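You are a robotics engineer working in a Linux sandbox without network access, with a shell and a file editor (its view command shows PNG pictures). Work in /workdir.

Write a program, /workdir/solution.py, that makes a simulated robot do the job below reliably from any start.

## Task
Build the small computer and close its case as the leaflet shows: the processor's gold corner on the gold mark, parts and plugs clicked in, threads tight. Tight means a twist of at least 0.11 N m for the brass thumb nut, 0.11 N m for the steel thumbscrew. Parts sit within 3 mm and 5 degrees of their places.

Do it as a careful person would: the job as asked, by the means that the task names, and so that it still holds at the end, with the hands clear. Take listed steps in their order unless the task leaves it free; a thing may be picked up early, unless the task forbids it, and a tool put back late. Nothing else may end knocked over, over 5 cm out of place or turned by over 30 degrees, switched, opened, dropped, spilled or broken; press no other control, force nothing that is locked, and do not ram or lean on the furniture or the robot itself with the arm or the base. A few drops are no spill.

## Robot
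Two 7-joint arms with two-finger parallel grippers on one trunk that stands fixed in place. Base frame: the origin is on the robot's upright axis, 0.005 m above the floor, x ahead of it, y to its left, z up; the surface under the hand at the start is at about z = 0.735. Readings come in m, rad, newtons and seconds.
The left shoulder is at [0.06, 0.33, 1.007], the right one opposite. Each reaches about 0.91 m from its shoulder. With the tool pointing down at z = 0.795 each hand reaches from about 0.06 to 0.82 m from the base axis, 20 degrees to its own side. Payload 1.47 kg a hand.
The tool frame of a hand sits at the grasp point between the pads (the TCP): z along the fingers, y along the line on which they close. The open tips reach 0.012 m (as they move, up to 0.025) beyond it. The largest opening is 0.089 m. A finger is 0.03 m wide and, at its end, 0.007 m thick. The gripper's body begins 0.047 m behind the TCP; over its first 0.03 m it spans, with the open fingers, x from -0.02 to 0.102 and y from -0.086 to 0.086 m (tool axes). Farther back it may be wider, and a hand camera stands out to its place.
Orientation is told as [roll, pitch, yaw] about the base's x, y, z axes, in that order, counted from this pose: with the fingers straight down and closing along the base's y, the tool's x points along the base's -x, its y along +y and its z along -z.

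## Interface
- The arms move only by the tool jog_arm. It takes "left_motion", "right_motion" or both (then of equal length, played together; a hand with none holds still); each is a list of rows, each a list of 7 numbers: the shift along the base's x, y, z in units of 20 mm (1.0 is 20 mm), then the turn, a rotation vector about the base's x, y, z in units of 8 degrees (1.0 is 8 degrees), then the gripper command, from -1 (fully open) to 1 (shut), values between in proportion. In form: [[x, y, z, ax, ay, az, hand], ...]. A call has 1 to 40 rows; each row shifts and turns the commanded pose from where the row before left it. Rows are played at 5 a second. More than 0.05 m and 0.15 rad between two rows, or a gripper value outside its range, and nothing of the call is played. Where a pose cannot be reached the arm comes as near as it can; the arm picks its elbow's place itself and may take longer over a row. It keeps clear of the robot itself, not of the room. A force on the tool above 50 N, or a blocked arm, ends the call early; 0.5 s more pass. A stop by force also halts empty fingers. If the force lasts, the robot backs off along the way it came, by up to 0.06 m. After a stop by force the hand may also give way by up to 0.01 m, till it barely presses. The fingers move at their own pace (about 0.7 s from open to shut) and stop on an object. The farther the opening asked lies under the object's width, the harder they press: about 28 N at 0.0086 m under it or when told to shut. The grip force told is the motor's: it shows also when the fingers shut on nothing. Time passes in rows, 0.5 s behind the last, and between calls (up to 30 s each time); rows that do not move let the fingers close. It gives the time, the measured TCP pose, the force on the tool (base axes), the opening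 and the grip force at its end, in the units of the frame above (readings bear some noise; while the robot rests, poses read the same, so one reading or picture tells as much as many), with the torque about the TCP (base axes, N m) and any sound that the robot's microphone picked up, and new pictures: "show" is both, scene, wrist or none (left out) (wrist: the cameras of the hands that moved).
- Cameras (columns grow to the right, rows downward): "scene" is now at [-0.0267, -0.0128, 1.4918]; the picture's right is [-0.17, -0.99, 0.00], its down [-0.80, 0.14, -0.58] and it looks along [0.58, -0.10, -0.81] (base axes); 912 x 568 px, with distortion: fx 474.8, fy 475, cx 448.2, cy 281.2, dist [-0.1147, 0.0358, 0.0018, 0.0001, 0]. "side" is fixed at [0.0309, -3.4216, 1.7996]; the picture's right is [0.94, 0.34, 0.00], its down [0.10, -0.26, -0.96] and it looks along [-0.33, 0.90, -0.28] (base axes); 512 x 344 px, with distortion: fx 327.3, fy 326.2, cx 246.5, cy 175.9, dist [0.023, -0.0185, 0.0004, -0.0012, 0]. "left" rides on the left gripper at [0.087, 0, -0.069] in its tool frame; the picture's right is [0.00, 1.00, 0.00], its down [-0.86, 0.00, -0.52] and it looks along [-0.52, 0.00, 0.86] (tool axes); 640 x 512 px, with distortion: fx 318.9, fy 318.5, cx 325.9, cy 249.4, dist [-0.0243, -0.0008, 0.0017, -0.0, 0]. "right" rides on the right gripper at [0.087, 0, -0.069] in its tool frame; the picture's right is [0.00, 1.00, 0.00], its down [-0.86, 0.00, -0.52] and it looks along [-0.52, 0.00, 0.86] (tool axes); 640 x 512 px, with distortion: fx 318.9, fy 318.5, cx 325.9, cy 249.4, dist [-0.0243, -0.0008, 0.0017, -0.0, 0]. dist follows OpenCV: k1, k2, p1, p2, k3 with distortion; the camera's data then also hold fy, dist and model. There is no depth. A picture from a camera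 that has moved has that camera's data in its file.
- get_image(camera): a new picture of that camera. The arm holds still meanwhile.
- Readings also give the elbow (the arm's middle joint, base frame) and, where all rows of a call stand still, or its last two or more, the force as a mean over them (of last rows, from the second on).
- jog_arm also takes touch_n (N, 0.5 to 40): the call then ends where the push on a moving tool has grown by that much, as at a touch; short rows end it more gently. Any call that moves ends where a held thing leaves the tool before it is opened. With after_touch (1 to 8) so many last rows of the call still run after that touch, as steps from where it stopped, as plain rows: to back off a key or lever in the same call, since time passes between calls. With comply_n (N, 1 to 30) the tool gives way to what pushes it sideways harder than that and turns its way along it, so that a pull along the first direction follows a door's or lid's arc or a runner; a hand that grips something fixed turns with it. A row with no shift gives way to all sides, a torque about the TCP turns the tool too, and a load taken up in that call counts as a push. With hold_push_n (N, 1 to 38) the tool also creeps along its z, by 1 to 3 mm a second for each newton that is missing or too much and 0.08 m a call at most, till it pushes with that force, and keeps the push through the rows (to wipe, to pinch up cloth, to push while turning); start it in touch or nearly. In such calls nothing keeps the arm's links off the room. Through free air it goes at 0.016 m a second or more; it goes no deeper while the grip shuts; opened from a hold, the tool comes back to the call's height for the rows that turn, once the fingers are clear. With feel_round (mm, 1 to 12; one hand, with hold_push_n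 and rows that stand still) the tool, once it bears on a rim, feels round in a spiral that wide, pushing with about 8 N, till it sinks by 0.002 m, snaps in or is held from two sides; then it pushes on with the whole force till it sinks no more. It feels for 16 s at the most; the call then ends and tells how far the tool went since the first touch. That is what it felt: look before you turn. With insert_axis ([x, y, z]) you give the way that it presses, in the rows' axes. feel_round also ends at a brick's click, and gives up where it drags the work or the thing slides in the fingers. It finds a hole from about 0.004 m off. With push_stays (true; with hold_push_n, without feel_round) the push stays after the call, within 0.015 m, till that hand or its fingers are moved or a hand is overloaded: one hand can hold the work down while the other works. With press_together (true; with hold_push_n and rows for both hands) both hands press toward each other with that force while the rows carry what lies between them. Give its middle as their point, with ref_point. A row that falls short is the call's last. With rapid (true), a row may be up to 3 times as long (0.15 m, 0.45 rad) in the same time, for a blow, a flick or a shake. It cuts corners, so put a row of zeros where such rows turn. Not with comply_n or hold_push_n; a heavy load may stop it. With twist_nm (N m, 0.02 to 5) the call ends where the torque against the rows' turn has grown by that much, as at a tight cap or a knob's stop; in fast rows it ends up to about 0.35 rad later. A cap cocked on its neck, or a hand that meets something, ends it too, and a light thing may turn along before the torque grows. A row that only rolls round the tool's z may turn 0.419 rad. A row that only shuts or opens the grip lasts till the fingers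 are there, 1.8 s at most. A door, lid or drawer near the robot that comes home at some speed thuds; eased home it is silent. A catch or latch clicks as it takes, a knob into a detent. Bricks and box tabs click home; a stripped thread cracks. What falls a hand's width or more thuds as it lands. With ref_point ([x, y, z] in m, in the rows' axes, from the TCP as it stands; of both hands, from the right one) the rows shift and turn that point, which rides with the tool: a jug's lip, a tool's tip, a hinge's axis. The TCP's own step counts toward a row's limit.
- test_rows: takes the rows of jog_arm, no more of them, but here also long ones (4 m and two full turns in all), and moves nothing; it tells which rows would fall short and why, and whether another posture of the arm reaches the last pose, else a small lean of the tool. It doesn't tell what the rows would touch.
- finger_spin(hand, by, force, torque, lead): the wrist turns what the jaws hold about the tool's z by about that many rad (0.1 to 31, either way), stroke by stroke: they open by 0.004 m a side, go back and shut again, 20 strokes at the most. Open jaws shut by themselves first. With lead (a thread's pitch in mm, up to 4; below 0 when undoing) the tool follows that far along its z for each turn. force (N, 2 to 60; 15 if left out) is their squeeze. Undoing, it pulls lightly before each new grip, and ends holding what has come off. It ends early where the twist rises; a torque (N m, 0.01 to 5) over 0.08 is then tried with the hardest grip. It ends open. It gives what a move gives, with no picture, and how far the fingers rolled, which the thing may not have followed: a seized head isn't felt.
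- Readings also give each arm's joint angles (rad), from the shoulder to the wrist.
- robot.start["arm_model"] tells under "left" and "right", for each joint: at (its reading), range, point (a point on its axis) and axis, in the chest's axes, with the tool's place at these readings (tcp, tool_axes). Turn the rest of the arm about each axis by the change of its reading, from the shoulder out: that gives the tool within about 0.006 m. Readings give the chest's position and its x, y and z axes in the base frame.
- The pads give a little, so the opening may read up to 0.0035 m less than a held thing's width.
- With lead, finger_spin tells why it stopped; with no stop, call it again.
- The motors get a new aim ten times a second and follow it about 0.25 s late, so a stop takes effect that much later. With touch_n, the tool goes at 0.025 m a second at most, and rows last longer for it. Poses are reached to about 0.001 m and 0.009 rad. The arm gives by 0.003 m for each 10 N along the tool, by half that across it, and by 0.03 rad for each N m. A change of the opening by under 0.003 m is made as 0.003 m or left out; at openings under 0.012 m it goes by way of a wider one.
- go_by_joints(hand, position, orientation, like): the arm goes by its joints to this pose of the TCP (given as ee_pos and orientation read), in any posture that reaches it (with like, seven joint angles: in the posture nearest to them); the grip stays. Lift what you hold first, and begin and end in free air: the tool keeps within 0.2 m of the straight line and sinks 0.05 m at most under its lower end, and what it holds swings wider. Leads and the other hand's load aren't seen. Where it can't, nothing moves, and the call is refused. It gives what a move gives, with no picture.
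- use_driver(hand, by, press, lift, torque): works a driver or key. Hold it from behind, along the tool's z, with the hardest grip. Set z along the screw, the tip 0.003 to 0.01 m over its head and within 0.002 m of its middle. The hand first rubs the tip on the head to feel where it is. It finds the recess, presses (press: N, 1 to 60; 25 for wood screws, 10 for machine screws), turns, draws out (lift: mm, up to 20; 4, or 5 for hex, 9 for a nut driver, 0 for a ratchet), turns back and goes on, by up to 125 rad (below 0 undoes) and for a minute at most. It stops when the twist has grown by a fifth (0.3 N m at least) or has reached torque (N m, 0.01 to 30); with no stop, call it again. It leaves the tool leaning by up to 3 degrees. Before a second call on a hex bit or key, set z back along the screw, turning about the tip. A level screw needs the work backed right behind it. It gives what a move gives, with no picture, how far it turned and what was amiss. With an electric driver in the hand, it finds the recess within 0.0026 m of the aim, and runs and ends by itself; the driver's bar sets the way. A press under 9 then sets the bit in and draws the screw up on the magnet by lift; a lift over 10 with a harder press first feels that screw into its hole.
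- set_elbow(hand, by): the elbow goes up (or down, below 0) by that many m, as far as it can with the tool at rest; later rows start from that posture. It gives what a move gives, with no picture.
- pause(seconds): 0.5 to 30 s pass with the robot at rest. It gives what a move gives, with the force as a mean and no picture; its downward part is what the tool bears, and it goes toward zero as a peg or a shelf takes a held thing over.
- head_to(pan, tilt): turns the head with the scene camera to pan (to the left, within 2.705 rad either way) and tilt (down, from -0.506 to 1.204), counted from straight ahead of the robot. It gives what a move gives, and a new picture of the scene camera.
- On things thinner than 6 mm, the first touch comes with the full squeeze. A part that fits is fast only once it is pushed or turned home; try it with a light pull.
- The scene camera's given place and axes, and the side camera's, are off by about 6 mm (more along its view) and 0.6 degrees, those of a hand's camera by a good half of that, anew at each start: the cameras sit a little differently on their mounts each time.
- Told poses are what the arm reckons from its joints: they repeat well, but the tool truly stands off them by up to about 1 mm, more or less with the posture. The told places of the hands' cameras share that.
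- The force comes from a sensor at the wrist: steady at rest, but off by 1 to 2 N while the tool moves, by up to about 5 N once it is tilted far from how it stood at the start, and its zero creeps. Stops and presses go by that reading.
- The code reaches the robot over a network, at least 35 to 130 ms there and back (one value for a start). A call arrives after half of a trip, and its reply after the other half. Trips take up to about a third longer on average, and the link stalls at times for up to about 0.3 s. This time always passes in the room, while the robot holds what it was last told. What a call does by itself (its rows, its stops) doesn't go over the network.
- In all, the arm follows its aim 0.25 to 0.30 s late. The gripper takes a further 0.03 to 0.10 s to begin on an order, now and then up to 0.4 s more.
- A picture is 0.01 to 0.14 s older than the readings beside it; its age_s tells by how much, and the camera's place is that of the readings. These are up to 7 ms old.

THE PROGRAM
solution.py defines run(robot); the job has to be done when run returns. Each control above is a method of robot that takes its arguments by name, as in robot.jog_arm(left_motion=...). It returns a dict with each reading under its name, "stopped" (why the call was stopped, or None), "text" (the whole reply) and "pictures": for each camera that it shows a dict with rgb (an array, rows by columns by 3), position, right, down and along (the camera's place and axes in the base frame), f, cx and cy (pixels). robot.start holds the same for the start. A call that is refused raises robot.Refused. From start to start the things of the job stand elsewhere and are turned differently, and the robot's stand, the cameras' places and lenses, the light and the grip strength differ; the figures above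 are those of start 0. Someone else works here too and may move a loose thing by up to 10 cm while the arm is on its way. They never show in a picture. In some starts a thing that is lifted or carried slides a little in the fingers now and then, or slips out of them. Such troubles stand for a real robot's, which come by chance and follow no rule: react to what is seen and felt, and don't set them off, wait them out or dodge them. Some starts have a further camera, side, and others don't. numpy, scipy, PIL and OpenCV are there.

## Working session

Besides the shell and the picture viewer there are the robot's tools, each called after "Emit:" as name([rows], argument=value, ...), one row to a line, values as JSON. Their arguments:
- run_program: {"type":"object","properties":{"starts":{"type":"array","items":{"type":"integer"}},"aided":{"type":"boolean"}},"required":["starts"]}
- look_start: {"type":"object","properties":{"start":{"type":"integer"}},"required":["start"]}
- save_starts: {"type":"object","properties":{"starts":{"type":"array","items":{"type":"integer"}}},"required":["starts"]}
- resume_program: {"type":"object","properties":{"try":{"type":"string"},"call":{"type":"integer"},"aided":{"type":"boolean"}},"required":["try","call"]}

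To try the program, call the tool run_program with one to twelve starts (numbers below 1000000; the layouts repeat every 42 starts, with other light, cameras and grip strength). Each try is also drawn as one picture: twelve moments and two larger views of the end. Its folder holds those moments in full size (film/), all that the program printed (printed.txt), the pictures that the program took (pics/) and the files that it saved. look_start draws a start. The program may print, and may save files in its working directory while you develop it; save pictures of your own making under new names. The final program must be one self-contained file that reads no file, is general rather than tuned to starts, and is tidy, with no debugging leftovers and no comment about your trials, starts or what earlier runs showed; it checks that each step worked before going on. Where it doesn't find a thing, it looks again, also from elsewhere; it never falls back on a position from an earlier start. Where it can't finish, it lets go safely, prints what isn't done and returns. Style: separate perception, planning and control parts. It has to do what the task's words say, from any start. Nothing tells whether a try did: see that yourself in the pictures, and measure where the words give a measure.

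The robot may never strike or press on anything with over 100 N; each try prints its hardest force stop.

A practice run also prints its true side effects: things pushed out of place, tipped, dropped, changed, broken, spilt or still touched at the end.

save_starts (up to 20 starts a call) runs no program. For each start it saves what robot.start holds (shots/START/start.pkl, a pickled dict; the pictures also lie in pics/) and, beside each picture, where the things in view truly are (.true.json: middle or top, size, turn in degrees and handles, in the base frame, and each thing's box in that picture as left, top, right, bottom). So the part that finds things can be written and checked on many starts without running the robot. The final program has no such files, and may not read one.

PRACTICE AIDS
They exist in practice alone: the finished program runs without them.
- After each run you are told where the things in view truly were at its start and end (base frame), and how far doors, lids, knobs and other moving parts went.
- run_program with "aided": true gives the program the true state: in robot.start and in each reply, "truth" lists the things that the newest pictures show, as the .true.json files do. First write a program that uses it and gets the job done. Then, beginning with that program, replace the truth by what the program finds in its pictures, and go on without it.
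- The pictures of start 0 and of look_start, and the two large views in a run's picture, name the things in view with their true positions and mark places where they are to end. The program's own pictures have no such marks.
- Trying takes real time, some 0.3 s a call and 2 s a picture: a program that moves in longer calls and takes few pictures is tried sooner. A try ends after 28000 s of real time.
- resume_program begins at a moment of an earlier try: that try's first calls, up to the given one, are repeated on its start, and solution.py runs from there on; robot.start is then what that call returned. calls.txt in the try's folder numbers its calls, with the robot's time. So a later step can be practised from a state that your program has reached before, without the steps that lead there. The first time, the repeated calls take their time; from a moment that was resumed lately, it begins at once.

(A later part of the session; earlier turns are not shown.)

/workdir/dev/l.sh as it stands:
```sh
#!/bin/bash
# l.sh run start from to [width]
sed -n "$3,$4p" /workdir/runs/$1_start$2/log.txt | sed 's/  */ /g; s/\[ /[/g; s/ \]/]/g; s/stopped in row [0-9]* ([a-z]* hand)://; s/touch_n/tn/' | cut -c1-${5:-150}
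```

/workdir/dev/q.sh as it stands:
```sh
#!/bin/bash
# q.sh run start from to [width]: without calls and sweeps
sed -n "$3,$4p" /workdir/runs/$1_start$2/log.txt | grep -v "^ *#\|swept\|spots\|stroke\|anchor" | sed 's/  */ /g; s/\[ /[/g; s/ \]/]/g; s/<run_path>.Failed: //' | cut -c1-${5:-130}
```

```bash
cd /workdir; dev/l.sh 022 51 1416 1440 170 | cut -c1-170; dev/q.sh 022 51 1440 1720 200 | cut -c1-180 | head -60
```

```text
PART hood cpu 116
 pick right 20 cost 7.90 width 10.0 open 27.9 [425.2 -262.2 767.1 149. 0. -140.1]
 #1085 t=1813.4 L jog p [462.2 -199.2 898.6] err [-0.5 0.5 -1.7] F [1. 0.4 -0.9] w 19.2 
 #1086 t=1815.6 L go_ p [399.3 340.2 1130.2] err [-0.7 0.2 0.2] F [1.2 0.3 -0.8] w 19.2 
 #1087 t=1817.0 R go_ p [358. -378.6 1082.7] err [-0.6 -0.2 -0.5] F [-0.3 -0.2 -0.2] w 0.0 
 #1089 t=1819.3 R go_ p [493.2 -230.5 1083.4] err [-0.4 -0.6 0.2] F [0.2 -0.2 -0.3] w 0.0 
 #1091 t=1820.6 R go_ p [493.4 -76.6 1083.6] err [-0.2 0.3 0.4] F [0.1 -0.1 -0.2] w 0.0 
 #1093 t=1821.9 R go_ p [357.4 71.2 1083.1] err [-1.2 -0.4 -0.1] F [-0.2 0. -0.3] w 0.0 
 #1095 t=1823.9 R jog p [358.3 71.3 1083.] err [-0.3 -0.3 -0.2] F [-0.1 -0.1 -0.3] w 28.1 
 #1096 t=1825.6 R go_ p [393.3 -246.1 990.7] err [-0.1 -0.5 0.2] F [0.3 -0.4 -0.2] w 28.1 
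 #1097 t=1827.0 R go_ p [443.5 -283.4 864.3] err [0.1 0.6 0.] F [0.3 -0.5 -0.8] w 28.1 
 #1098 t=1828.2 R jog p [443.7 -283.9 814.5] err [0.3 0. 0.2] F [0.3 -0.2 -1.] w 28.1 
 follow right thumbscrew near 0.60 far 0.60 c 0.86 n 74 moved [0.01 -0.23 -0.02 0. 0. 0.34]
 #1100 t=1829.0 R jog p [437.1 -276.1 796.6] err [0.2 0.1 -0.5] F [0.3 -0.1 -0.9] w 28.1 
 #1101 t=1831.6 R jog {'tn': 6} p [425.1 -262.8 767.4] err [-0.2 -0.4 0.3] F [0.1 -0.1 -0.3] w 28.1 
 #1102 t=1832.7 R jog p [425.4 -263.1 767.9] err [0.1 -0.7 0.8] F [0.6 -0.3 0.8] w 11.1 
 #1103 t=1834.7 R jog {'tn': 14} p [424.9 -262.7 797.5] err [-0.4 -0.3 0.4] F [0. -0.3 -0.7] w 11.1 
 #1104 t=1835.6 R jog p [425. -262.9 858.] err [-0.3 -0.5 0.9] F [0.4 -0.2 -1.1] w 11.1 
 #1105 t=1838.5 R go_ p [434.2 -362.9 886.7] err [-5.8 -20.9 3.3] F [0. -0.4 -0.3] w 0.0 stopped (right hand): the held thing left the tool {'heard': 'thud', 'UNLIKE': [-
FAILED <run_path>.Failed: it slipped out of the fingers
PART hood cpu 149
 #1106 t=1850.6 R go_ p [358. -378.7 1083.6] err [0. 0. 0.8] F [0. -0.2 -0.3] w 0.0 
 #1108 t=1852.0 R go_ p [494.2 -229.6 1084.] err [0.5 1.3 -0.3] F [-0.3 -0.2 -0.1] w 0.0 
 #1110 t=1854.2 R go_ p [493.1 -77.2 1083.2] err [-0.1 -0.6 0.1] F [-0.3 0. -0.7] w 0.0 
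 #1112 t=1856.2 R go_ p [359.2 69.5 1083.5] err [1.5 -1.2 0.3] F [-0.4 0.1 -0.5] w 0.0 
 trace [([462, -422], 0.18), ([432, -254], 0.11), ([426, -230], 0.1)]
search right thumbscrew (0.14 s0.16 c0.51 p0.12 n152 [468. -418. 757.]) (0.14 s0.26 c0.36 p-0.27 n197 [451. -240. 740.]) (0.12 s0.22 c0.39 p-0.29 n196 [450. -240. 740.])
search right thumbscrew (0.34 s0.38 c0.51 p0.16 n93 [470. -420. 758.]) (0.11 s0.32 c0.37 p0.15 n141 [469. -425. 762.]) (0.09 s0.26 c0.46 p0.10 n83 [469. -423. 759.])
 settle right thumbscrew 0.35 0.39 [-0.21 -2.07 -0.19 -0.89 0.21 -1.34] [-0.07 -2.07 0.27 -3.13 -0.42 0.7]
search right thumbscrew (0.11 s0.11 c0.56 p0.12 n149 [468. -419. 755.]) (0.09 s0.23 c0.52 p0.06 n82 [469. -424. 751.]) (0.05 s0.38 c0.45 p0.00 n32 [471. -428. 758.])
search right thumbscrew (0.12 s0.39 c0.47 p0.04 n70 [472. -430. 754.]) (0.10 s0.29 c0.42 p0.10 n92 [466. -426. 750.]) (0.09 s0.22 c0.60 p0.15 n77 [467. -424. 754.])
search right thumbscrew (0.27 s0.22 c0.90 p0.00 n118 [355. -501. 739.]) (0.21 s0.28 c0.78 p0.00 n56 [282. -78. 740.]) (0.21 s0.25 c0.53 p0.00 n104 [368. -574. 738.])
search right thumbscrew (0.28 s0.36 c0.47 p0.00 n94 [373. -586. 737.]) (0.28 s0.23 c0.89 p0.00 n112 [359. -504. 737.]) (0.11 s0.17 c0.74 p0.00 n47 [272. -45. 738.])
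search right thumbscrew (0.25 s0.34 c0.42 p0.00 n89 [376. -84. 742.]) (0.14 s0.12 c0.90 p0.00 n116 [358. -503. 741.]) (0.12 s0.14 c0.53 p0.00 n132 [371. -576. 740.])
search right thumbscrew (0.25 s0.30 c0.52 p0.00 n105 [375. -572. 739.]) (0.21 s0.26 c0.51 p0.00 n129 [375. -581. 742.]) (0.20 s0.28 c0.42 p0.00 n163 [376. -588. 742.])
search right thumbscrew (0.24 s0.20 c0.88 p0.00 n197 [362. -495. 746.]) (0.22 s0.20 c0.90 p0.00 n73 [361. -502. 739.]) (0.17 s0.14 c0.87 p0.00 n157 [360. -497. 742.])
search right thumbscrew (0.24 s0.42 c0.45 p0.00 n62 [377. -93. 741.]) (0.16 s0.31 c0.76 p0.00 n40 [370. -72. 743.]) (0.09 s0.31 c0.64 p0.00 n55 [368. -88. 745.])
 settle right thumbscrew 0.37 0.36 [-0.76 -0.42 -1.26 0.91 -0. -0.55] [0.18 0.34 -0.27 0.28 0.97 0.08]
search right thumbscrew (0.23 s0.19 c0.90 p0.00 n157 [354. -498. 739.]) (0.20 s0.27 c0.50 p0.00 n75 [677. 171. 740.]) (0.18 s0.21 c0.56 p0.00 n137 [370. -586. 738.])
search right thumbscrew (0.28 s0.27 c0.84 p0.00 n72 [845. 185. 739.]) (0.23 s0.26 c0.56 p0.00 n127 [373. -589. 737.]) (0.18 s0.15 c0.88 p0.00 n157 [360. -503. 737.])
search right thumbscrew (0.24 s0.25 c0.65 p0.00 n125 [674. 173. 742.]) (0.16 s0.13 c0.88 p0.00 n153 [358. -510. 741.]) (0.14 s0.17 c0.56 p0.00 n164 [372. -586. 740.])
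search right thumbscrew (0.24 s0.23 c0.85 p0.00 n70 [841. 183. 744.]) (0.22 s0.19 c0.85 p0.00 n84 [846. 180. 744.]) (0.13 s0.19 c0.71 p0.00 n52 [857. 184. 743.])
search right thumbscrew (0.38 s0.43 c0.63 p0.00 n76 [674. 169. 737.]) (0.34 s0.38 c0.59 p0.00 n112 [679. 170. 746.]) (0.14 s0.22 c0.60 p0.00 n54 [676. 185. 745.])
search right thumbscrew (0.17 s0.14 c0.90 p0.00 n205 [361. -501. 745.]) (0.16 s0.13 c0.89 p0.00 n255 [362. -496. 744.]) (0.16 s0.13 c0.90 p0.00 n135 [361. -500. 741.])
 settle right thumbscrew 0.42 0.46 [-0.14 -0.23 -0.07 -0.23 -0.01 0.48] [0.7 -1.32 -1.48 -3.07 -2.11 -0.58]
search right thumbscrew (0.37 s0.32 c0.84 p0.00 n92 [845. 187. 740.]) (0.23 s0.19 c0.90 p0.00 n157 [354. -498. 739.]) (0.18 s0.21 c0.56 p0.00 n137 [370. -586. 738.])
search right thumbscrew (0.30 s0.27 c0.83 p0.00 n102 [848. 180. 739.]) (0.23 s0.26 c0.56 p0.00 n127 [373. -589. 737.]) (0.18 s0.15 c0.88 p0.00 n157 [360. -503. 737.])
search right thumbscrew (0.23 s0.22 c0.74 p0.00 n170 [675. 172. 742.]) (0.16 s0.13 c0.88 p0.00 n153 [358. -510. 741.]) (0.14 s0.17 c0.56 p0.00 n164 [372. -586. 740.])
search right thumbscrew (0.36 s0.31 c0.85 p0.00 n100 [843. 185. 740.]) (0.31 s0.27 c0.85 p0.00 n81 [844. 184. 740.]) (0.28 s0.25 c0.83 p0.00 n95 [845. 182. 741.])
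search right thumbscrew (0.39 s0.34 c0.85 p0.00 n89 [843. 185. 739.]) (0.27 s0.24 c0.85 p0.00 n101 [844. 184. 743.]) (0.25 s0.23 c0.82 p0.00 n90 [844. 181. 744.])
search right thumbscrew (0.35 s0.35 c0.72 p0.00 n150 [673. 171. 743.]) (0.23 s0.22 c0.74 p0.00 n288 [673. 173. 748.]) (0.18 s0.18 c0.71 p0.00 n284 [674. 179. 753.])
 settle right thumbscrew 0.34 0.33 [-0.01 -0.09 -0.08 -0.42 -0. 0.] [-0.78 -0.07 -0.02 0.27 1.25 -0.]
 draw case
 follow case near 0.50 far 0.50 c 0.53 n 8735 moved [-0.3 0.39 0. -0. -0. -0.44]
FAILED the fingers have no room to take the right thumbscrew
PART hood cpu 212
search right thumbscrew (0.13 s0.40 c0.59 p0.00 n29 [660. 418. 741.])
search right thumbscrew (0.26 s0.34 c0.84 p0.00 n54 [844. 184. 739.]) (0.15 s0.35 c0.54 p0.00 n41 [657. 413. 739.]) (0.07 s0.29 c0.42 p0.00 n27 [652. -197. 738.])
search right thumbscrew (0.16 s0.21 c0.55 p0.00 n75 [659. 390. 743.]) (0.11 s0.24 c0.32 p0.00 n57 [650. -198. 741.])
search right thumbscrew (0.29 s0.25 c0.85 p0.00 n80 [846. 183. 745.]) (0.26 s0.23 c0.84 p0.00 n77 [847. 188. 746.]) (0.17 s0.31 c0.84 p0.00 n38 [850. 182. 741.])
search right thumbscrew (0.24 s0.41 c0.56 p0.00 n56 [662. 375. 742.]) (0.00 s0.00 c0.00 p0.00 n0 [670. 399. 742.])
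search right thumbscrew (0.25 s0.25 c0.84 p0.00 n69 [849. 188. 743.]) (0.19 s0.35 c0.84 p0.00 n37 [849. 181. 741.]) (0.11 s0.24 c0.84 p0.00 n32 [847. 182. 741.])
 settle right thumbscrew 0.35 0.35 [0.07 -0.07 0.11 -0.35 0. 0.21] [-0.06 -0.06 0.12 -0.33 0.24 -0.09]
search right thumbscrew (0.27 s0.28 c0.65 p0.00 n104 [676. 175. 740.]) (0.13 s0.30 c0.68 p0.00 n83 [375. -276. 739.])
search right thumbscrew (0.33 s0.31 c0.75 p0.00 n104 [382. -269. 737.]) (0.29 s0.30 c0.64 p0.00 n113 [672. 172. 739.])
search right thumbscrew (0.17 s0.18 c0.64 p0.00 n135 [675. 171. 742.]) (0.11 s0.24 c0.71 p0.00 n91 [371. -276. 741.])
search right thumbscrew (0.34 s0.34 c0.72 p0.00 n104 [370. -273. 738.]) (0.33 s0.37 c0.67 p0.00 n74 [379. -265. 736.]) (0.32 s0.32 c0.69 p0.00 n81 [379. -268. 748.])
search right thumbscrew (0.32 s0.35 c0.63 p0.00 n122 [680. 170. 744.]) (0.26 s0.30 c0.62 p0.00 n76 [683. 169. 741.]) (0.25 s0.27 c0.62 p0.00 n146 [677. 172. 747.])
search right thumbscrew (0.36 s0.38 c0.63 p0.00 n120 [679. 170. 744.]) (0.23 s0.28 c0.61 p0.00 n73 [685. 169. 742.]) (0.21 s0.23 c0.64 p0.00 n80 [675. 175. 739.])
 settle right thumbscrew 0.35 0.41 [-0.17 0.19 -0.3 0.09 -0. -0.06] [0.21 -0.73 -1.51 -3.78 1.35 -1.08]
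search right thumbscrew (0.64 s0.57 c0.82 p0.00 n105 [371. -272. 739.]) (0.27 s0.28 c0.65 p0.00 n104 [676. 175. 740.]) (0.22 s0.24 c0.85 p0.00 n64 [828. 186. 740.])
search right thumbscrew (0.29 s0.30 c0.64 p0.00 n113 [672. 172. 739.]) (0.12 s0.24 c0.81 p0.00 n207 [375. -273. 737.])
 settle right thumbscrew 0.60 0.58 [-0. -0.08 0.03 -0.21 -0. -0.] [-0.63 -0.02 -0.01 -0.63 0.08 -0.]
FAILED the fingers have no room to take the right thumbscrew
PART hood cpu 251
FAILED the fingers have no room to take the left thumbscrew
PART hood cpu 274
search left thumbscrew (0.31 s0.32 c0.66 p0.00 n91 [340. -424. 739.]) (0.29 s0.30 c0.67 p0.00 n92 [345. -454. 739.]) (0.25 s0.27 c0.63 p0.00 n104 [381. -268. 739.])
search left thumbscrew (0.20 s0.29 c0.76 p0.00 n52 [369. -588. 737.]) (0.19 s0.23 c0.53 p0.00 n98 [351. -461. 737.]) (0.18 s0.41 c0.71 p0.00 n125 [378. -273. 737.])
search left thumbscrew (0.35 s0.39 c0.62 p0.00 n104 [384. -270. 741.]) (0.19 s0.16 c0.89 p0.00 n87 [374. -598. 740.]) (0.12 s0.13 c0.66 p0.00 n130 [347. -456. 741.])
search left thumbscrew (0.43 s0.47 c0.61 p0.00 n81 [385. -271. 733.]) (0.42 s0.44 c0.81 p0.00 n97 [370. -271. 738.]) (0.17 s0.42 c0.64 p0.00 n89 [379. -271. 740.])
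search left thumbscrew (0.21 s0.23 c0.62 p0.00 n85 [343. -418. 739.]) (0.15 s0.17 c0.56 p0.00 n144 [343. -413. 739.]) (0.13 s0.15 c0.58 p0.00 n138 [342. -415. 734.])
search left thumbscrew (0.21 s0.22 c0.88 p0.00 n64 [376. -586. 740.]) (0.20 s0.29 c0.60 p0.00 n61 [375. -584. 741.]) (0.14 s0.17 c0.89 p0.00 n55 [377. -588. 741.])
 settle left thumbscrew 0.47 0.52 [0.07 -0.12 0.06 0.23 -0.02 -0.33] [1.95 0.1 -1.61 0.73 0.04 0.17]
 nudge right [389.6 -275. 771. 180. -21.8 135.9] [32.34 -31.29 0.]
```

View /workdir/runs/022_start51/film.png

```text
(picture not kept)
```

```bash
cd /workdir; export OMP_NUM_THREADS=1; ls runs/022_start51/ | grep -E "^(t_|v_1[01])" | tr '\n' ' '; cat dev/views.py; python3 dev/views.py 022_start51 1088 1107 1109 1115 1117 1119 cols=3 w=560
```

```text
t_1133_hood.pkl v_100_left_cooler.pkl v_1016_left_middle-disk.pkl v_1017_right_middle-disk.pkl v_102_left_cooler.pkl v_1032_left_middle-disk.pkl v_1033_right_middle-disk.pkl v_1040_left_front-disk.pkl v_1042_left_front-disk.pkl v_1044_left_front-disk.pkl v_1046_left_front-disk.pkl v_1050_left_front-disk.pkl v_1064_left_front-disk.pkl v_1065_right_front-disk.pkl v_106_left_cooler.pkl v_1080_left_front-disk.pkl v_1081_right_front-disk.pkl v_1088_right_hood.pkl v_1090_right_hood.pkl v_1092_right_hood.pkl v_1094_right_hood.pkl v_1099_right_hood.pkl v_1107_right_hood.pkl v_1109_right_hood.pkl v_1111_right_hood.pkl v_1113_right_hood.pkl v_1116_right_hood.pkl v_1118_right_hood.pkl v_1120_right_hood.pkl v_1122_right_hood.pkl v_1125_right_hood.pkl v_1127_right_hood.pkl v_1129_right_hood.pkl v_1131_right_hood.pkl v_1133_right_hood.pkl v_1135_right_hood.pkl v_1137_right_hood.pkl v_1139_right_hood.pkl v_1142_right_hood.pkl v_1144_right_hood.pkl v_1147_right_hood.pkl v_1152_left_hood.pkl v_1155_left_hood.pkl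 v_1158_left_hood.pkl v_1160_left_hood.pkl v_1163_right_hood.pkl v_1165_right_hood.pkl v_1167_right_hood.pkl v_1170_right_hood.pkl v_1174_left_hood.pkl v_1177_left_hood.pkl v_1179_left_hood.pkl v_1185_right_hood.pkl v_118_left_cooler.pkl v_1194_right_hood.pkl v_1196_right_hood.pkl v_1198_right_hood.pkl v_119_right_cooler.pkl # views.py run n1 n2 ... [cols=] [w=]: saved views, upright
exec(open('/workdir/dev/lab.py').read())
o=dict(cols=3,w=420); o.update({a.split('=')[0]:int(a.split('=')[1]) for a in sys.argv if '=' in a}); ims=[]
for a in sys.argv[1:]:
    if 'start' in a: run=a
    elif '=' not in a:
        for f in sorted(glob.glob(f'runs/{run}/v_{int(a):03d}_*' if a.isdigit() else f'runs/{run}/v_*{a}*')):
            v=load_view(f); im=upright(v,cv2.resize(gam(v.rgb[:,:,::-1]),None,fx=o['w']/640,fy=o['w']/640,interpolation=cv2.INTER_AREA)); cv2.putText(im,v.name[:9],(3,14),0,.5,(0,255,255)); ims.append(im)
mont(ims,o['cols'],1)
```

```bash
cd /workdir; cat src/f_scene.py src/ee_trace.py
```

```text
BENCH_HEIGHT = 0.738
BENCH_BY_CASE = shift_mm(-242, 645)
LEAST_MERIT, SURE_MERIT = 0.25, 0.42


class Scene:
    """Where the things are, as far as the pictures have shown."""

    def __init__(self, parts):
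        self.case, self.bench, self.leaflet, self.tray = (Thing(*named) for named in (
            ("case", CASE), ("bench", BENCH), ("leaflet", LEAFLET), ("tray", TRAY)))
        self.card_rack, self.disk_rack = Thing("card holder", CARD_RACK), Thing("disk holder", DISK_RACK)
        self.parts, self.hood = parts, next(part for part in parts if part.shape is HOOD)
        self.things = [self.case, self.bench, self.leaflet, self.tray, self.card_rack, self.disk_rack, *parts]

    @property
    def level(self):
        return self.case.T[2, 3]

    def scenery(self, *without):
        return Shape.join([FLOOR] + [thing.placed for thing in self.things if thing.T is not None and thing not in without])

    def held_by(self, thing):
        return [part for part in self.parts if part.home and part.home[0] == thing.name]

    def holder_of(self, part):
        return next((thing for thing in self.things if part in self.held_by(thing)), None)

    def is_behind_case(self, part):
        x, y, _ = apply(inverse(self.case.T) @ part.T, part.middle)
        return x > 0.118 and abs(y) < 0.2

    def nearest_place(self, part):
        """Of the poses in the case that seat a part, the one nearest to how it stands."""
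        return min((part.seat @ twin for twin in part.twins), key=lambda place: gap(self.case.T @ place, part.T)[1])

    def is_in_place(self, part, distance=0.0022, angle=3 * DEG):
        return np.all(np.less(gap(self.case.T @ self.nearest_place(part), part.T), (distance, angle)))

    def laden(self, thing):
        """The shape of a thing with the parts that it holds, and the scenery round them."""
        held = self.held_by(thing)
        return Shape.join([thing.shape, *(part.shape.at(part.home[1]) for part in held)]), self.scenery(thing, *held)

    def move(self, thing, T):
        """Gives a thing a new pose, or none; the parts that it holds go with it."""
        thing.T = T
        for part in self.held_by(thing):
            part.T = None if T is None else T @ part.home[1]

    def obstacles(self, *without):
        """Coarse boxes for the arms to keep off; until the case is found, room for any layout."""
        if self.case.T is None:
            walls = [WALLS[:1].at(flat_pose(x, 0.5, 0.7, yaw * DEG)) for x, yaw in ((0.1, 16), (0.65, -16))]
            return Shape.join([TRUNK, *walls, Shape.of(box((150, 2000), 3000, (0, 900), GREY), box((720, 2000), 3000, (0, 1010), GREY))])
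        boxes = [TRUNK, WALLS.at(self.bench.T), CASE_BULK.at(self.case.T)]
        if self.hood.T is None or self.disk_rack.T is None:
            boxes.append(BENCH.at(self.bench.T @ shift(z=0.16)))
        return Shape.join(boxes + [thing.placed[thing.shape.hard] if thing.shape.hard.sum() < 5 else thing.bounds.at(thing.T)
                                   for thing in self.things[1:] if thing.T is not None and thing not in without
                                   and (thing.T[2, 3] < self.level + 0.06 or thing is self.hood)])

    def finger_obstacles(self, part):
        """All that the fingers must keep off when they handle a part; they may graze the bench."""
        return Shape.join([self.scenery(part, self.bench), Shape.join([BENCH, WALLS]).at(self.bench.T @ shift_mm(z=-1))])

    def find_case(self, views):
        """Finds the case roughly; the bench and the leaflet get a first place beside it."""
        ground = Shape.of(box(9000, 9000, (700, 725), BENCH_BLUE))
        T = sweep(CASE, shift(0.57, 0, BENCH_HEIGHT), 0.22, 30, views, ground)[1]
        fit = fit_shape(CASE, T, freedom(T, (7, 7, 9), (0.3, 0.3, 2)), clearest_views(views, CASE.at(T), ground, 1), ground, 5, 2)
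        log("find_case", round(fit.support, 2), fit.count, pp(fit.T))  #DEV
        if fit.support > 0.4 and fit.count > 500:
            self.case.T = flat_pose(*fit.T[:3, 3], yaw_of(fit.T))
            self.bench.T, self.leaflet.T = self.case.T @ BENCH_BY_CASE, self.case.T @ shift(0.18, 0.33)
        return self.case.T is not None

    def calibrate(self, views, shifts, turns):
        """Fits the case in each view, then solves for its pose and for the errors of the cameras' mounts."""
        mounts = list({id(view.mount): view.mount for view in views}.values())
        ground = FLOOR.at(shift(z=self.level))
        ground.colour = BENCH.colour
        fits = [fit_shape(CASE, self.case.T, freedom(self.case.T, shifts, turns), [view], ground, 5, 2) for view in views]
        usable = [(view, fit) for view, fit in zip(views, fits) if fit.count > 300 and fit.support > 0.4]
        arm_error = np.diag(np.repeat((0.35 * MM, 0.04 * DEG), 3) ** 2)
        weights = [np.linalg.cholesky(np.linalg.inv(9 * fit.covariance + arm_error)).T for _, fit in usable]

        def residuals(unknown):
            case, errors = twisted(self.case.T, unknown[:6]), unknown[6:].reshape(-1, 6)
            mount_of = {id(mount): twisted(np.eye(4), error) for mount, error in zip(mounts, errors)}
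            apart = [case[2, :2] / (0.03 * DEG), (errors / np.repeat((8 * MM, 0.5 * DEG), 3)).ravel()]
            for (view, fit), weight in zip(usable, weights):
                seen = view.told @ mount_of[id(view.mount)] @ inverse(view.T) @ fit.T
                apart.append(weight @ twist_between(case, seen))
                if view.touch is not None:
                    apart.append((apply(inverse(seen), view.touch)[2:] - BOARD_TOP * MM) / (0.1 * MM))
            return np.concatenate(apart)

        solution = least_squares(residuals, np.zeros(6 + 6 * len(mounts)), loss="soft_l1", x_scale=MM)
        log("calibrate", len(usable), np.array([f.support for f in fits]), "touch", np.array([apply(inverse(f.T), v.touch)[2] * 1e3 - 16 for v, f in usable if v.touch is not None]), "rms", np.sqrt(np.mean(solution.fun ** 2)).round(2), solution.x * 1e3)  #DEV
        change = twisted(self.case.T, solution.x[:6]) @ inverse(self.case.T)
        for thing in self.things:
            thing.T = None if thing.T is None else change @ thing.T
        for mount, error in zip(mounts, solution.x[6:].reshape(-1, 6)):
            mount[:] = twisted(np.eye(4), error)
        return all(sum(view.mount is mount for view, _ in usable) >= 4 for mount in mounts)

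    def fit(self, thing, guess, free, views, tries=1, trace=None):
        shape, scenery = self.laden(thing)
        views = clearest_views(views, shape.at(guess), scenery)
        fit = fit_shape(shape, guess, free, views, scenery, min(1.6 + 35 * thing.size, 6), tries)
        fit.colour = colour_agreement(shape.at(fit.T), views, scenery)
        fit.presence = trace.presence(fit.T) if trace else 0
        fit.doubts = sum(gap(T, fit.T)[0] < 0.006 for T in thing.misses) + 5 * (scenery.distance(apply(fit.T, thing.middle)) < -MM)
        return fit

    def anchor(self, views):
        """For each view, the correction that puts the case in its place: the arm's error. Follows the case if it has slid."""
        def fit_each():
            shape = Shape.join([CASE, HOOD.at(self.hood.home[1])]) if self.hood.seated else CASE
            scenery = self.scenery(self.case, self.hood.seated and self.hood)
            fits = [fit_shape(shape, self.case.T, freedom(self.case.T, 1.3, 0.18), [view], scenery, 5) for view in views]
            log("    anchor", *("%.2f %d %s" % (fit.support, fit.count, tw(self.case.T, fit.T)) for fit in fits))  #DEV
            return fits, max(fits, key=lambda fit: fit.count)

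        fits, widest = fit_each()
        if widest.count > 150 and widest.support < 0.4:
            found = self.search(self.case, [self.case.T], 0.11, 30, views)
            if found.support > widest.support + 0.08:
                self.move(self.case, flat_pose(*found.T[:2, 3], self.level, yaw_of(found.T)))
                fits, widest = fit_each()
        good = [fit.count > 80 and fit.support > 0.3 for fit in fits]
        drift = sum(twist_between(self.case.T, fit.T) * usable for fit, usable in zip(fits, good)) / 4
        self.move(self.case, twisted(self.case.T, drift * (1, 1, 0, 0, 0, 1)))
        return [self.case.T @ inverse(fit.T) if usable else np.eye(4) for fit, usable in zip(fits, good)]

    def follow(self, thing, views, shifts, turns, frame=None, further=4):
        """Fits a thing near where it is thought to be, or further off if it is not there; tells its support, or 0 if it is not seen."""
        frame = shift(*apply(thing.T, thing.middle)) if frame is None else frame
        free = freedom(thing.T, shifts, turns, frame)
        near, far = self.fit(thing, thing.T, free, views), self.fit(thing, thing.T, (free.T * further).T, views, 3)
        fit = max(near, far, key=lambda fit: fit.support * np.sqrt(max(near.count, far.count))
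                  - 0.17 * np.linalg.norm(twist_between(thing.T, fit.T) @ np.linalg.pinv(free)))
        log("    follow", thing.name, "near %.2f far %.2f c %.2f n %d" % (near.support, far.support, fit.colour, fit.count), "moved", tw(frame, fit.T @ inverse(thing.T) @ frame))  #DEV
        note_fit(self, thing, fit, views)  #DEV
        seen = (fit.support - 0.18) * np.sqrt(fit.count) > 1.2 and (fit.colour > 0.1 or fit.support > 0.45)
        if seen:
            self.move(thing, fit.T)
        return fit.support * seen

    def is_perched(self, thing, T):
        """Whether a loose thing would lie on or lean against something other than the bench."""
        return thing.shape.at(T).corners()[:, 2].min() > self.level + 0.003 or thing.slant(T, thing.rests) > 10 * DEG

    def follow_resting(self, part, views):
        """Fits a part that rests on something, after the holder that it stands in; tells its support."""
        holder = self.holder_of(part)
        if holder not in (None, self.case) and not self.follow(holder, views, (1, 1, 0), (0, 0, 0.4)):
            return 0
        height, tilt = (0.7, 0.8) if not holder and self.is_perched(part, part.T) else (0.3, 0.1)
        return self.follow(part, views, (1.5, 1.5, height), (tilt, tilt, 0.05 / part.size), further=(4, 4, 1, 1, 1, 4))

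    def settle(self, part, views):
        """Lets a loose part tilt or rise, if that fits the views clearly better."""
        frame = shift(*apply(part.T, part.middle))
        level, free = (self.fit(part, part.T, freedom(part.T, *play, frame), views, 3)
                       for play in (((2, 2, 0.1), (0, 0, 3)), (2, (4, 4, 3))))
        log("    settle", part.name, "%.2f %.2f" % (level.support, free.support), tw(part.T, level.T), tw(part.T, free.T))  #DEV
        part.T = free.T if free.support > level.support + 0.08 else level.T

    def orient(self, part, views, bias=0):
        """Tells by its markings which way round a part lies whose outline does not show that."""
        if part.shape in MARKINGS and (part.strayed or part.shape is not MEMORY):
            (ways, marks), scenery = MARKINGS[part.shape], self.scenery(part)
            views = clearest_views(views, part.placed, scenery, 12 if part.shape is FAN else 4)
            scores = [sum(marks(part.T @ way, view, scenery) for view in views) + bias * (way is ways[0]) for way in ways]
            log("    orient", part.name, np.array(scores))  #DEV
            best = ways[np.argmax(scores)]
            part.T, part.home = part.T @ best, part.home and (part.home[0], part.home[1] @ best)

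    def search(self, thing, guesses, reach, leeway, views, trace=None):
        """The best fit of a thing that rests near one of the guesses."""
        shape, scenery = self.laden(thing)
        found = sorted((sweep(shape, T, reach, leeway, views, scenery, trace) for T in guesses), key=lambda hit: -hit[0])
        log("  swept", [((apply(T, thing.middle)[:2] * 1e3).astype(int).tolist(), round(s, 2)) for s, T in found[:4]])  #DEV
        fits, play = [Fit(None)], 1.2 + 8 * thing.size
        for score, T in found[:8 if trace else 3 + len(found) // 12]:
            if score > 0.6 * found[0][0]:
                height, tilt = (4, 7) if self.is_perched(thing, T) else (0.1, 0)
                free = freedom(T, (play, play, height), (tilt, tilt, 1.5 + 0.1 / thing.size), shift(*apply(T, thing.middle)))
                fits += [self.fit(thing, T @ way, free, views, 1, trace) for way in turns(1 + (thing is self.hood))]
        fits.sort(key=lambda fit: -fit.merit)
        log("search", thing.name, *("(%.2f s%.2f c%.2f p%.2f n%d %s)" % (f.merit, f.support, f.colour, f.presence, f.count, (apply(f.T, thing.middle) * 1e3).round()) for f in fits[:3] if f.T is not None))  #DEV
        return fits[0]

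    def find_near(self, thing, guesses, leeway, views):
        """Finds a large thing within some 14 cm of a guess, by a finer search if need be; tells whether it was found."""
        fit = self.search(thing, guesses, 0.14, leeway, views)
        if fit.support < 0.35:
            tiles = [shift(x, y) @ T for T in guesses for x, y in itertools.product((-0.085, 0, 0.085), repeat=2)]
            fit = max(fit, self.search(thing, tiles, 0.045, leeway, views), key=lambda fit: fit.support)
        if fit.support > 0.22:
            self.move(thing, fit.T)
        return fit.support > 0.22

    def find_fixtures(self, views):
        """Finds the bench, the leaflet, the hood and the holders, with the parts that stand in them."""
        self.move(self.case, self.case.T)
        self.bench.T, self.leaflet.T = self.case.T @ BENCH_BY_CASE, None
        self.bench.T = fit_shape(BENCH, self.bench.T, freedom(self.bench.T, (8, 8, 0), (0, 0, 0.3), self.case.T), views,
                                 Shape.join([self.scenery(self.bench), TRUNK]), 12).T
        return all([self.find_near(thing, [self.case.T @ shift(x, y) for x in xs], leeway, views) for thing, xs, y, leeway in (
            (self.hood, (-0.08, 0.04, 0.16), -0.43, 90), (self.leaflet, (0.22,), 0.33, 15), (self.tray, (-0.17,), 0.11, 15),
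            (self.disk_rack, (-0.1,), 0.42, 60), (self.card_rack, (0.08,), 0.37, 45))])

    def bench_spots(self, part, views):
        """The places on the bench that have a part's colours."""
        hiding = Shape.join([TRUNK, self.scenery(part, self.bench)[1:]])
        height = part.shape.at(part.rests[0]).centre[:, 2].max()
        grid = apply(self.bench.T, np.dstack(np.broadcast_arrays(*np.ogrid[0:0.6:0.003, -1.24:-0.01:0.003], height)))
        return colour_spots(part.shape, np.median(part.bounds.half), grid, views, hiding, 10 if part.pitch else 6) - height * Z

    def fit_at_home(self, part, views, trace):
        """The fit of a part in its holder, which is looked for first."""
        holder = self.holder_of(part)
        if not holder or holder is not self.case and not self.find_near(holder, [holder.T], 90, views):
            return Fit(None)
        T = holder.T @ part.home[1]
        fit = self.fit(part, T, freedom(T, 1.5, 1.5), views, 2, trace)
        log("  at home", part.name, "s%.2f c%.2f p%.2f n%d" % (fit.support, fit.colour, fit.presence, fit.count), tw(T, fit.T))  #DEV
        fit.support += -0.1 if holder is self.case else 0.1
        return fit

    def find(self, part, views, trace=None):
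        """Finds a part in its holder, where its trace is, or else lying or leaning on the bench; tells the merit of the best fit."""
        def enter(fit, merit):
            ranked.append((merit, fit))
            ranked.sort(key=lambda entry: -entry[0])

        def weigh(guesses, odds=1.0):
            fit = self.search(part, guesses, 0.008 if trace else 0.8 * min(part.size, 0.025), 180, views, trace)
            enter(fit, odds * fit.merit)

        ranked, at_home = [], self.fit_at_home(part, views, trace)
        enter(at_home, 1.1 * at_home.merit + 0.04)
        for T in part.misses[-1:]:
            unmoved = self.fit(part, T, freedom(T, 2, 3), views, 3, trace)
            enter(unmoved, 0.8 * unmoved.merit)
        if trace:
            weigh(trace.flat_poses())
            weigh(trace.tipped_poses(), 0.88)
        else:
            places = self.bench_spots(part, views)
            for count, rest in enumerate(part.rests):
                if count < 2 or ranked[0][0] < SURE_MERIT + 0.08:
                    weigh([shift(*place) @ rest for place in places])
            for _, fit in ranked[:3]:
                if fit.merit > 0.6 * LEAST_MERIT and ranked[0][0] < SURE_MERIT:
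                    foot = shift(*apply(fit.T, part.middle)[:2], part.shape.at(fit.T).corners()[:, 2].min())
                    weigh([foot @ T for T in part.leanings()], 0.88)
        best = ranked[0][1]
        if best.merit > LEAST_MERIT:
            part.T, part.astray = best.T, best.merit < SURE_MERIT
            if best is not at_home:
                part.home, part.strayed = None, True
                self.settle(part, views)
            self.orient(part, views)
        return best.merit
def changes(view, earlier, level, alike):
    """How clearly (0 to 1) each pixel differs from an earlier view from the same station; mere shade counts only as far as `alike`."""
    points = view.eye * (1, 1, 0) + [(x, y, level) for x in (-0.15, 0.15) for y in (-0.2, 0.2)]
    warp = cv2.findHomography(earlier.project(points), view.project(points))[0]
    old = cv2.warpPerspective(earlier.rgb, warp, view.rgb.shape[1::-1], borderMode=cv2.BORDER_REPLICATE)
    new, old = (np.log(cv2.GaussianBlur(rgb.astype(np.float32), (0, 0), 0.8) + 30) for rgb in (view.rgb, old))
    old += np.median(new - old, (0, 1))
    apart = cv2.medianBlur(new - np.clip(new, cv2.erode(old, None), cv2.dilate(old, None)), 3)
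    shade = apart @ LUMA
    return 1 - np.exp(-np.sum((apart - shade[..., None]) ** 2, 2) / 0.06 ** 2 - (0.2 + alike) * (shade / 0.18) ** 2)


class Trace:
    """For each cell of the space over the bench: how much the changes in the views speak for (1) or against (-1) a lost part there."""
    CELL, LAYERS = 0.003, 55

    def __init__(self, part, former, pairs, bench, scenery):
        self.part, self.points = part, part.shape.inner_points(60)[0]
        corners = bench.corners()
        self.origin = np.r_[corners.min(0)[:2], corners[:, 2].max()]
        tops = np.zeros(self.cells(corners).max(0)[:2], np.float32)
        for cells in sorted(self.cells(scenery.corners()).reshape(-1, 8, 3), key=lambda cells: cells[:, 2].max()):
            cv2.fillConvexPoly(tops, cv2.convexHull(cells[:, 1::-1].astype(np.int32)), float(cells[:, 2].max()))
        self.ground = self.origin[2] + self.CELL * cv2.erode(tops, np.ones((5, 5)))
        middles = self.origin + self.CELL * (np.dstack([*np.indices(tops.shape), 0 * tops]) + 0.5)
        self.volume, count = np.zeros((*tops.shape, self.LAYERS), np.float32), np.zeros((*tops.shape, self.LAYERS), np.uint8)
        for view, old in pairs:
            alike = kinship(view.rgb, part.shape).clip(0, 1)
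            changed = changes(view, old, self.origin[2], alike)
            present = np.where(silhouette(view, part.shape.at(former)), np.maximum(1 - changed, 0.6 * alike), changed)
            hidden = silhouette(view, Shape.join([view.blinds, old.blinds]))[::3, ::3]
            for layer in reversed(range(self.LAYERS)):
                pixels = view.project(middles + layer * self.CELL * Z)
                shown = np.nonzero(view.shows(pixels))
                columns, rows = pixels[shown].round().astype(int).T
                seen, solid = ~hidden[rows // 3, columns // 3], tops[shown] > layer
                self.volume[(*shown, layer)] += seen * (2 * present[rows, columns] - 1)
                count[(*shown, layer)] += seen
                hidden[rows[solid] // 3, columns[solid] // 3] = True
        self.volume /= count + np.float32(0.5)

    def cells(self, points):
        return ((points - self.origin) / self.CELL).astype(int)

    def look_up(self, table, points):
        return table.flat[np.ravel_multi_index(np.moveaxis(self.cells(points), -1, 0)[:table.ndim], table.shape, "clip")]

    def presence(self, T, offset=0):
        """How well the part fills the trace at a pose and an offset from it; either may be an array of them."""
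        return self.look_up(self.volume, apply(T, self.points) + offset).mean(-1)

    def spots(self):
        """The places on the bench over which the trace is strongest."""
        blur = 0.5 * np.median(self.part.bounds.half) / self.CELL
        strength = functools.reduce(np.maximum, (cv2.GaussianBlur(layer.T.clip(0, 1) ** 2, (0, 0), blur) for layer in self.volume.T))
        is_peak = (strength == ndimage.maximum_filter(strength, int(2.5 * self.part.size / self.CELL))) & (strength > 0.02 + 0.4 * strength.max())
        cells = np.argwhere(is_peak)[np.argsort(-strength[is_peak])[:3]]
        log("  trace", [(((self.origin[:2] + self.CELL * cell) * 1e3).astype(int).tolist(), round(float(strength[tuple(cell)]), 2)) for cell in cells])  #DEV
        return [self.origin + self.CELL * np.r_[cell + 0.5, 0] for cell in cells]

    def placement(self, spot, attitude, play):
        """How well the part fills the trace near a spot, on or over the ground and within some play of an attitude, and its pose then."""
        random, corners = np.random.default_rng(0), self.part.shape[self.part.shape.hard].corners()
        spreads, best = np.r_[0.4 * self.part.size * np.ones(2), 0.02, play, play, np.pi], np.r_[spot[:2], np.zeros(4)][None]
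        for share, count in ((1, 1000), (0.3, 400), (0.1, 200)):
            options = np.vstack([best, np.repeat(best, count // len(best), 0) + share * spreads * random.normal(size=(count, 6))])
            poses = np.tile(np.eye(4), (len(options), 1, 1))
            poses[:, :3, :3], poses[:, :2, 3] = Rotation.from_euler("xyz", options[:, 3:]).as_matrix(), options[:, :2]
            poses, hover = poses @ attitude, options[:, 2].clip(0, None)
            points = apply(poses, self.points)
            foot = np.max(self.look_up(self.ground, points) - points[..., 2], 1) + points[..., 2].min(1)
            poses[:, 2, 3] += foot + hover - apply(poses, corners)[..., 2].min(1)
            scores = self.presence(poses) - 2 * hover
            best, spreads[5] = options[np.argsort(-scores)[:10]], 0.5
        T = poses[scores.argmax()]
        return scores.max() * np.linalg.det(np.cov(apply(T, self.points)[:, :2].T)) ** 0.25, T

    def flat_poses(self):
        """Poses in which the part may lie: on each of its faces at each spot."""
        return [self.placement(spot, T, 0)[1] for spot in self.spots for T in self.part.rests]

    def tipped_poses(self):
        """The likeliest poses among all that the part can take."""
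        options = [self.placement(spot, T, 10 * DEG) for T in self.part.rests + self.part.leanings() for spot in self.spots]
        return [T for _, T in sorted(options, key=lambda option: -option[0])[:16]]
```

```bash
cd /workdir; export OMP_NUM_THREADS=1; python3 dev/views.py 022_start51 1088 1107 1109 1116 1118 1120 cols=3 w=600
```

```text
(no output)
```

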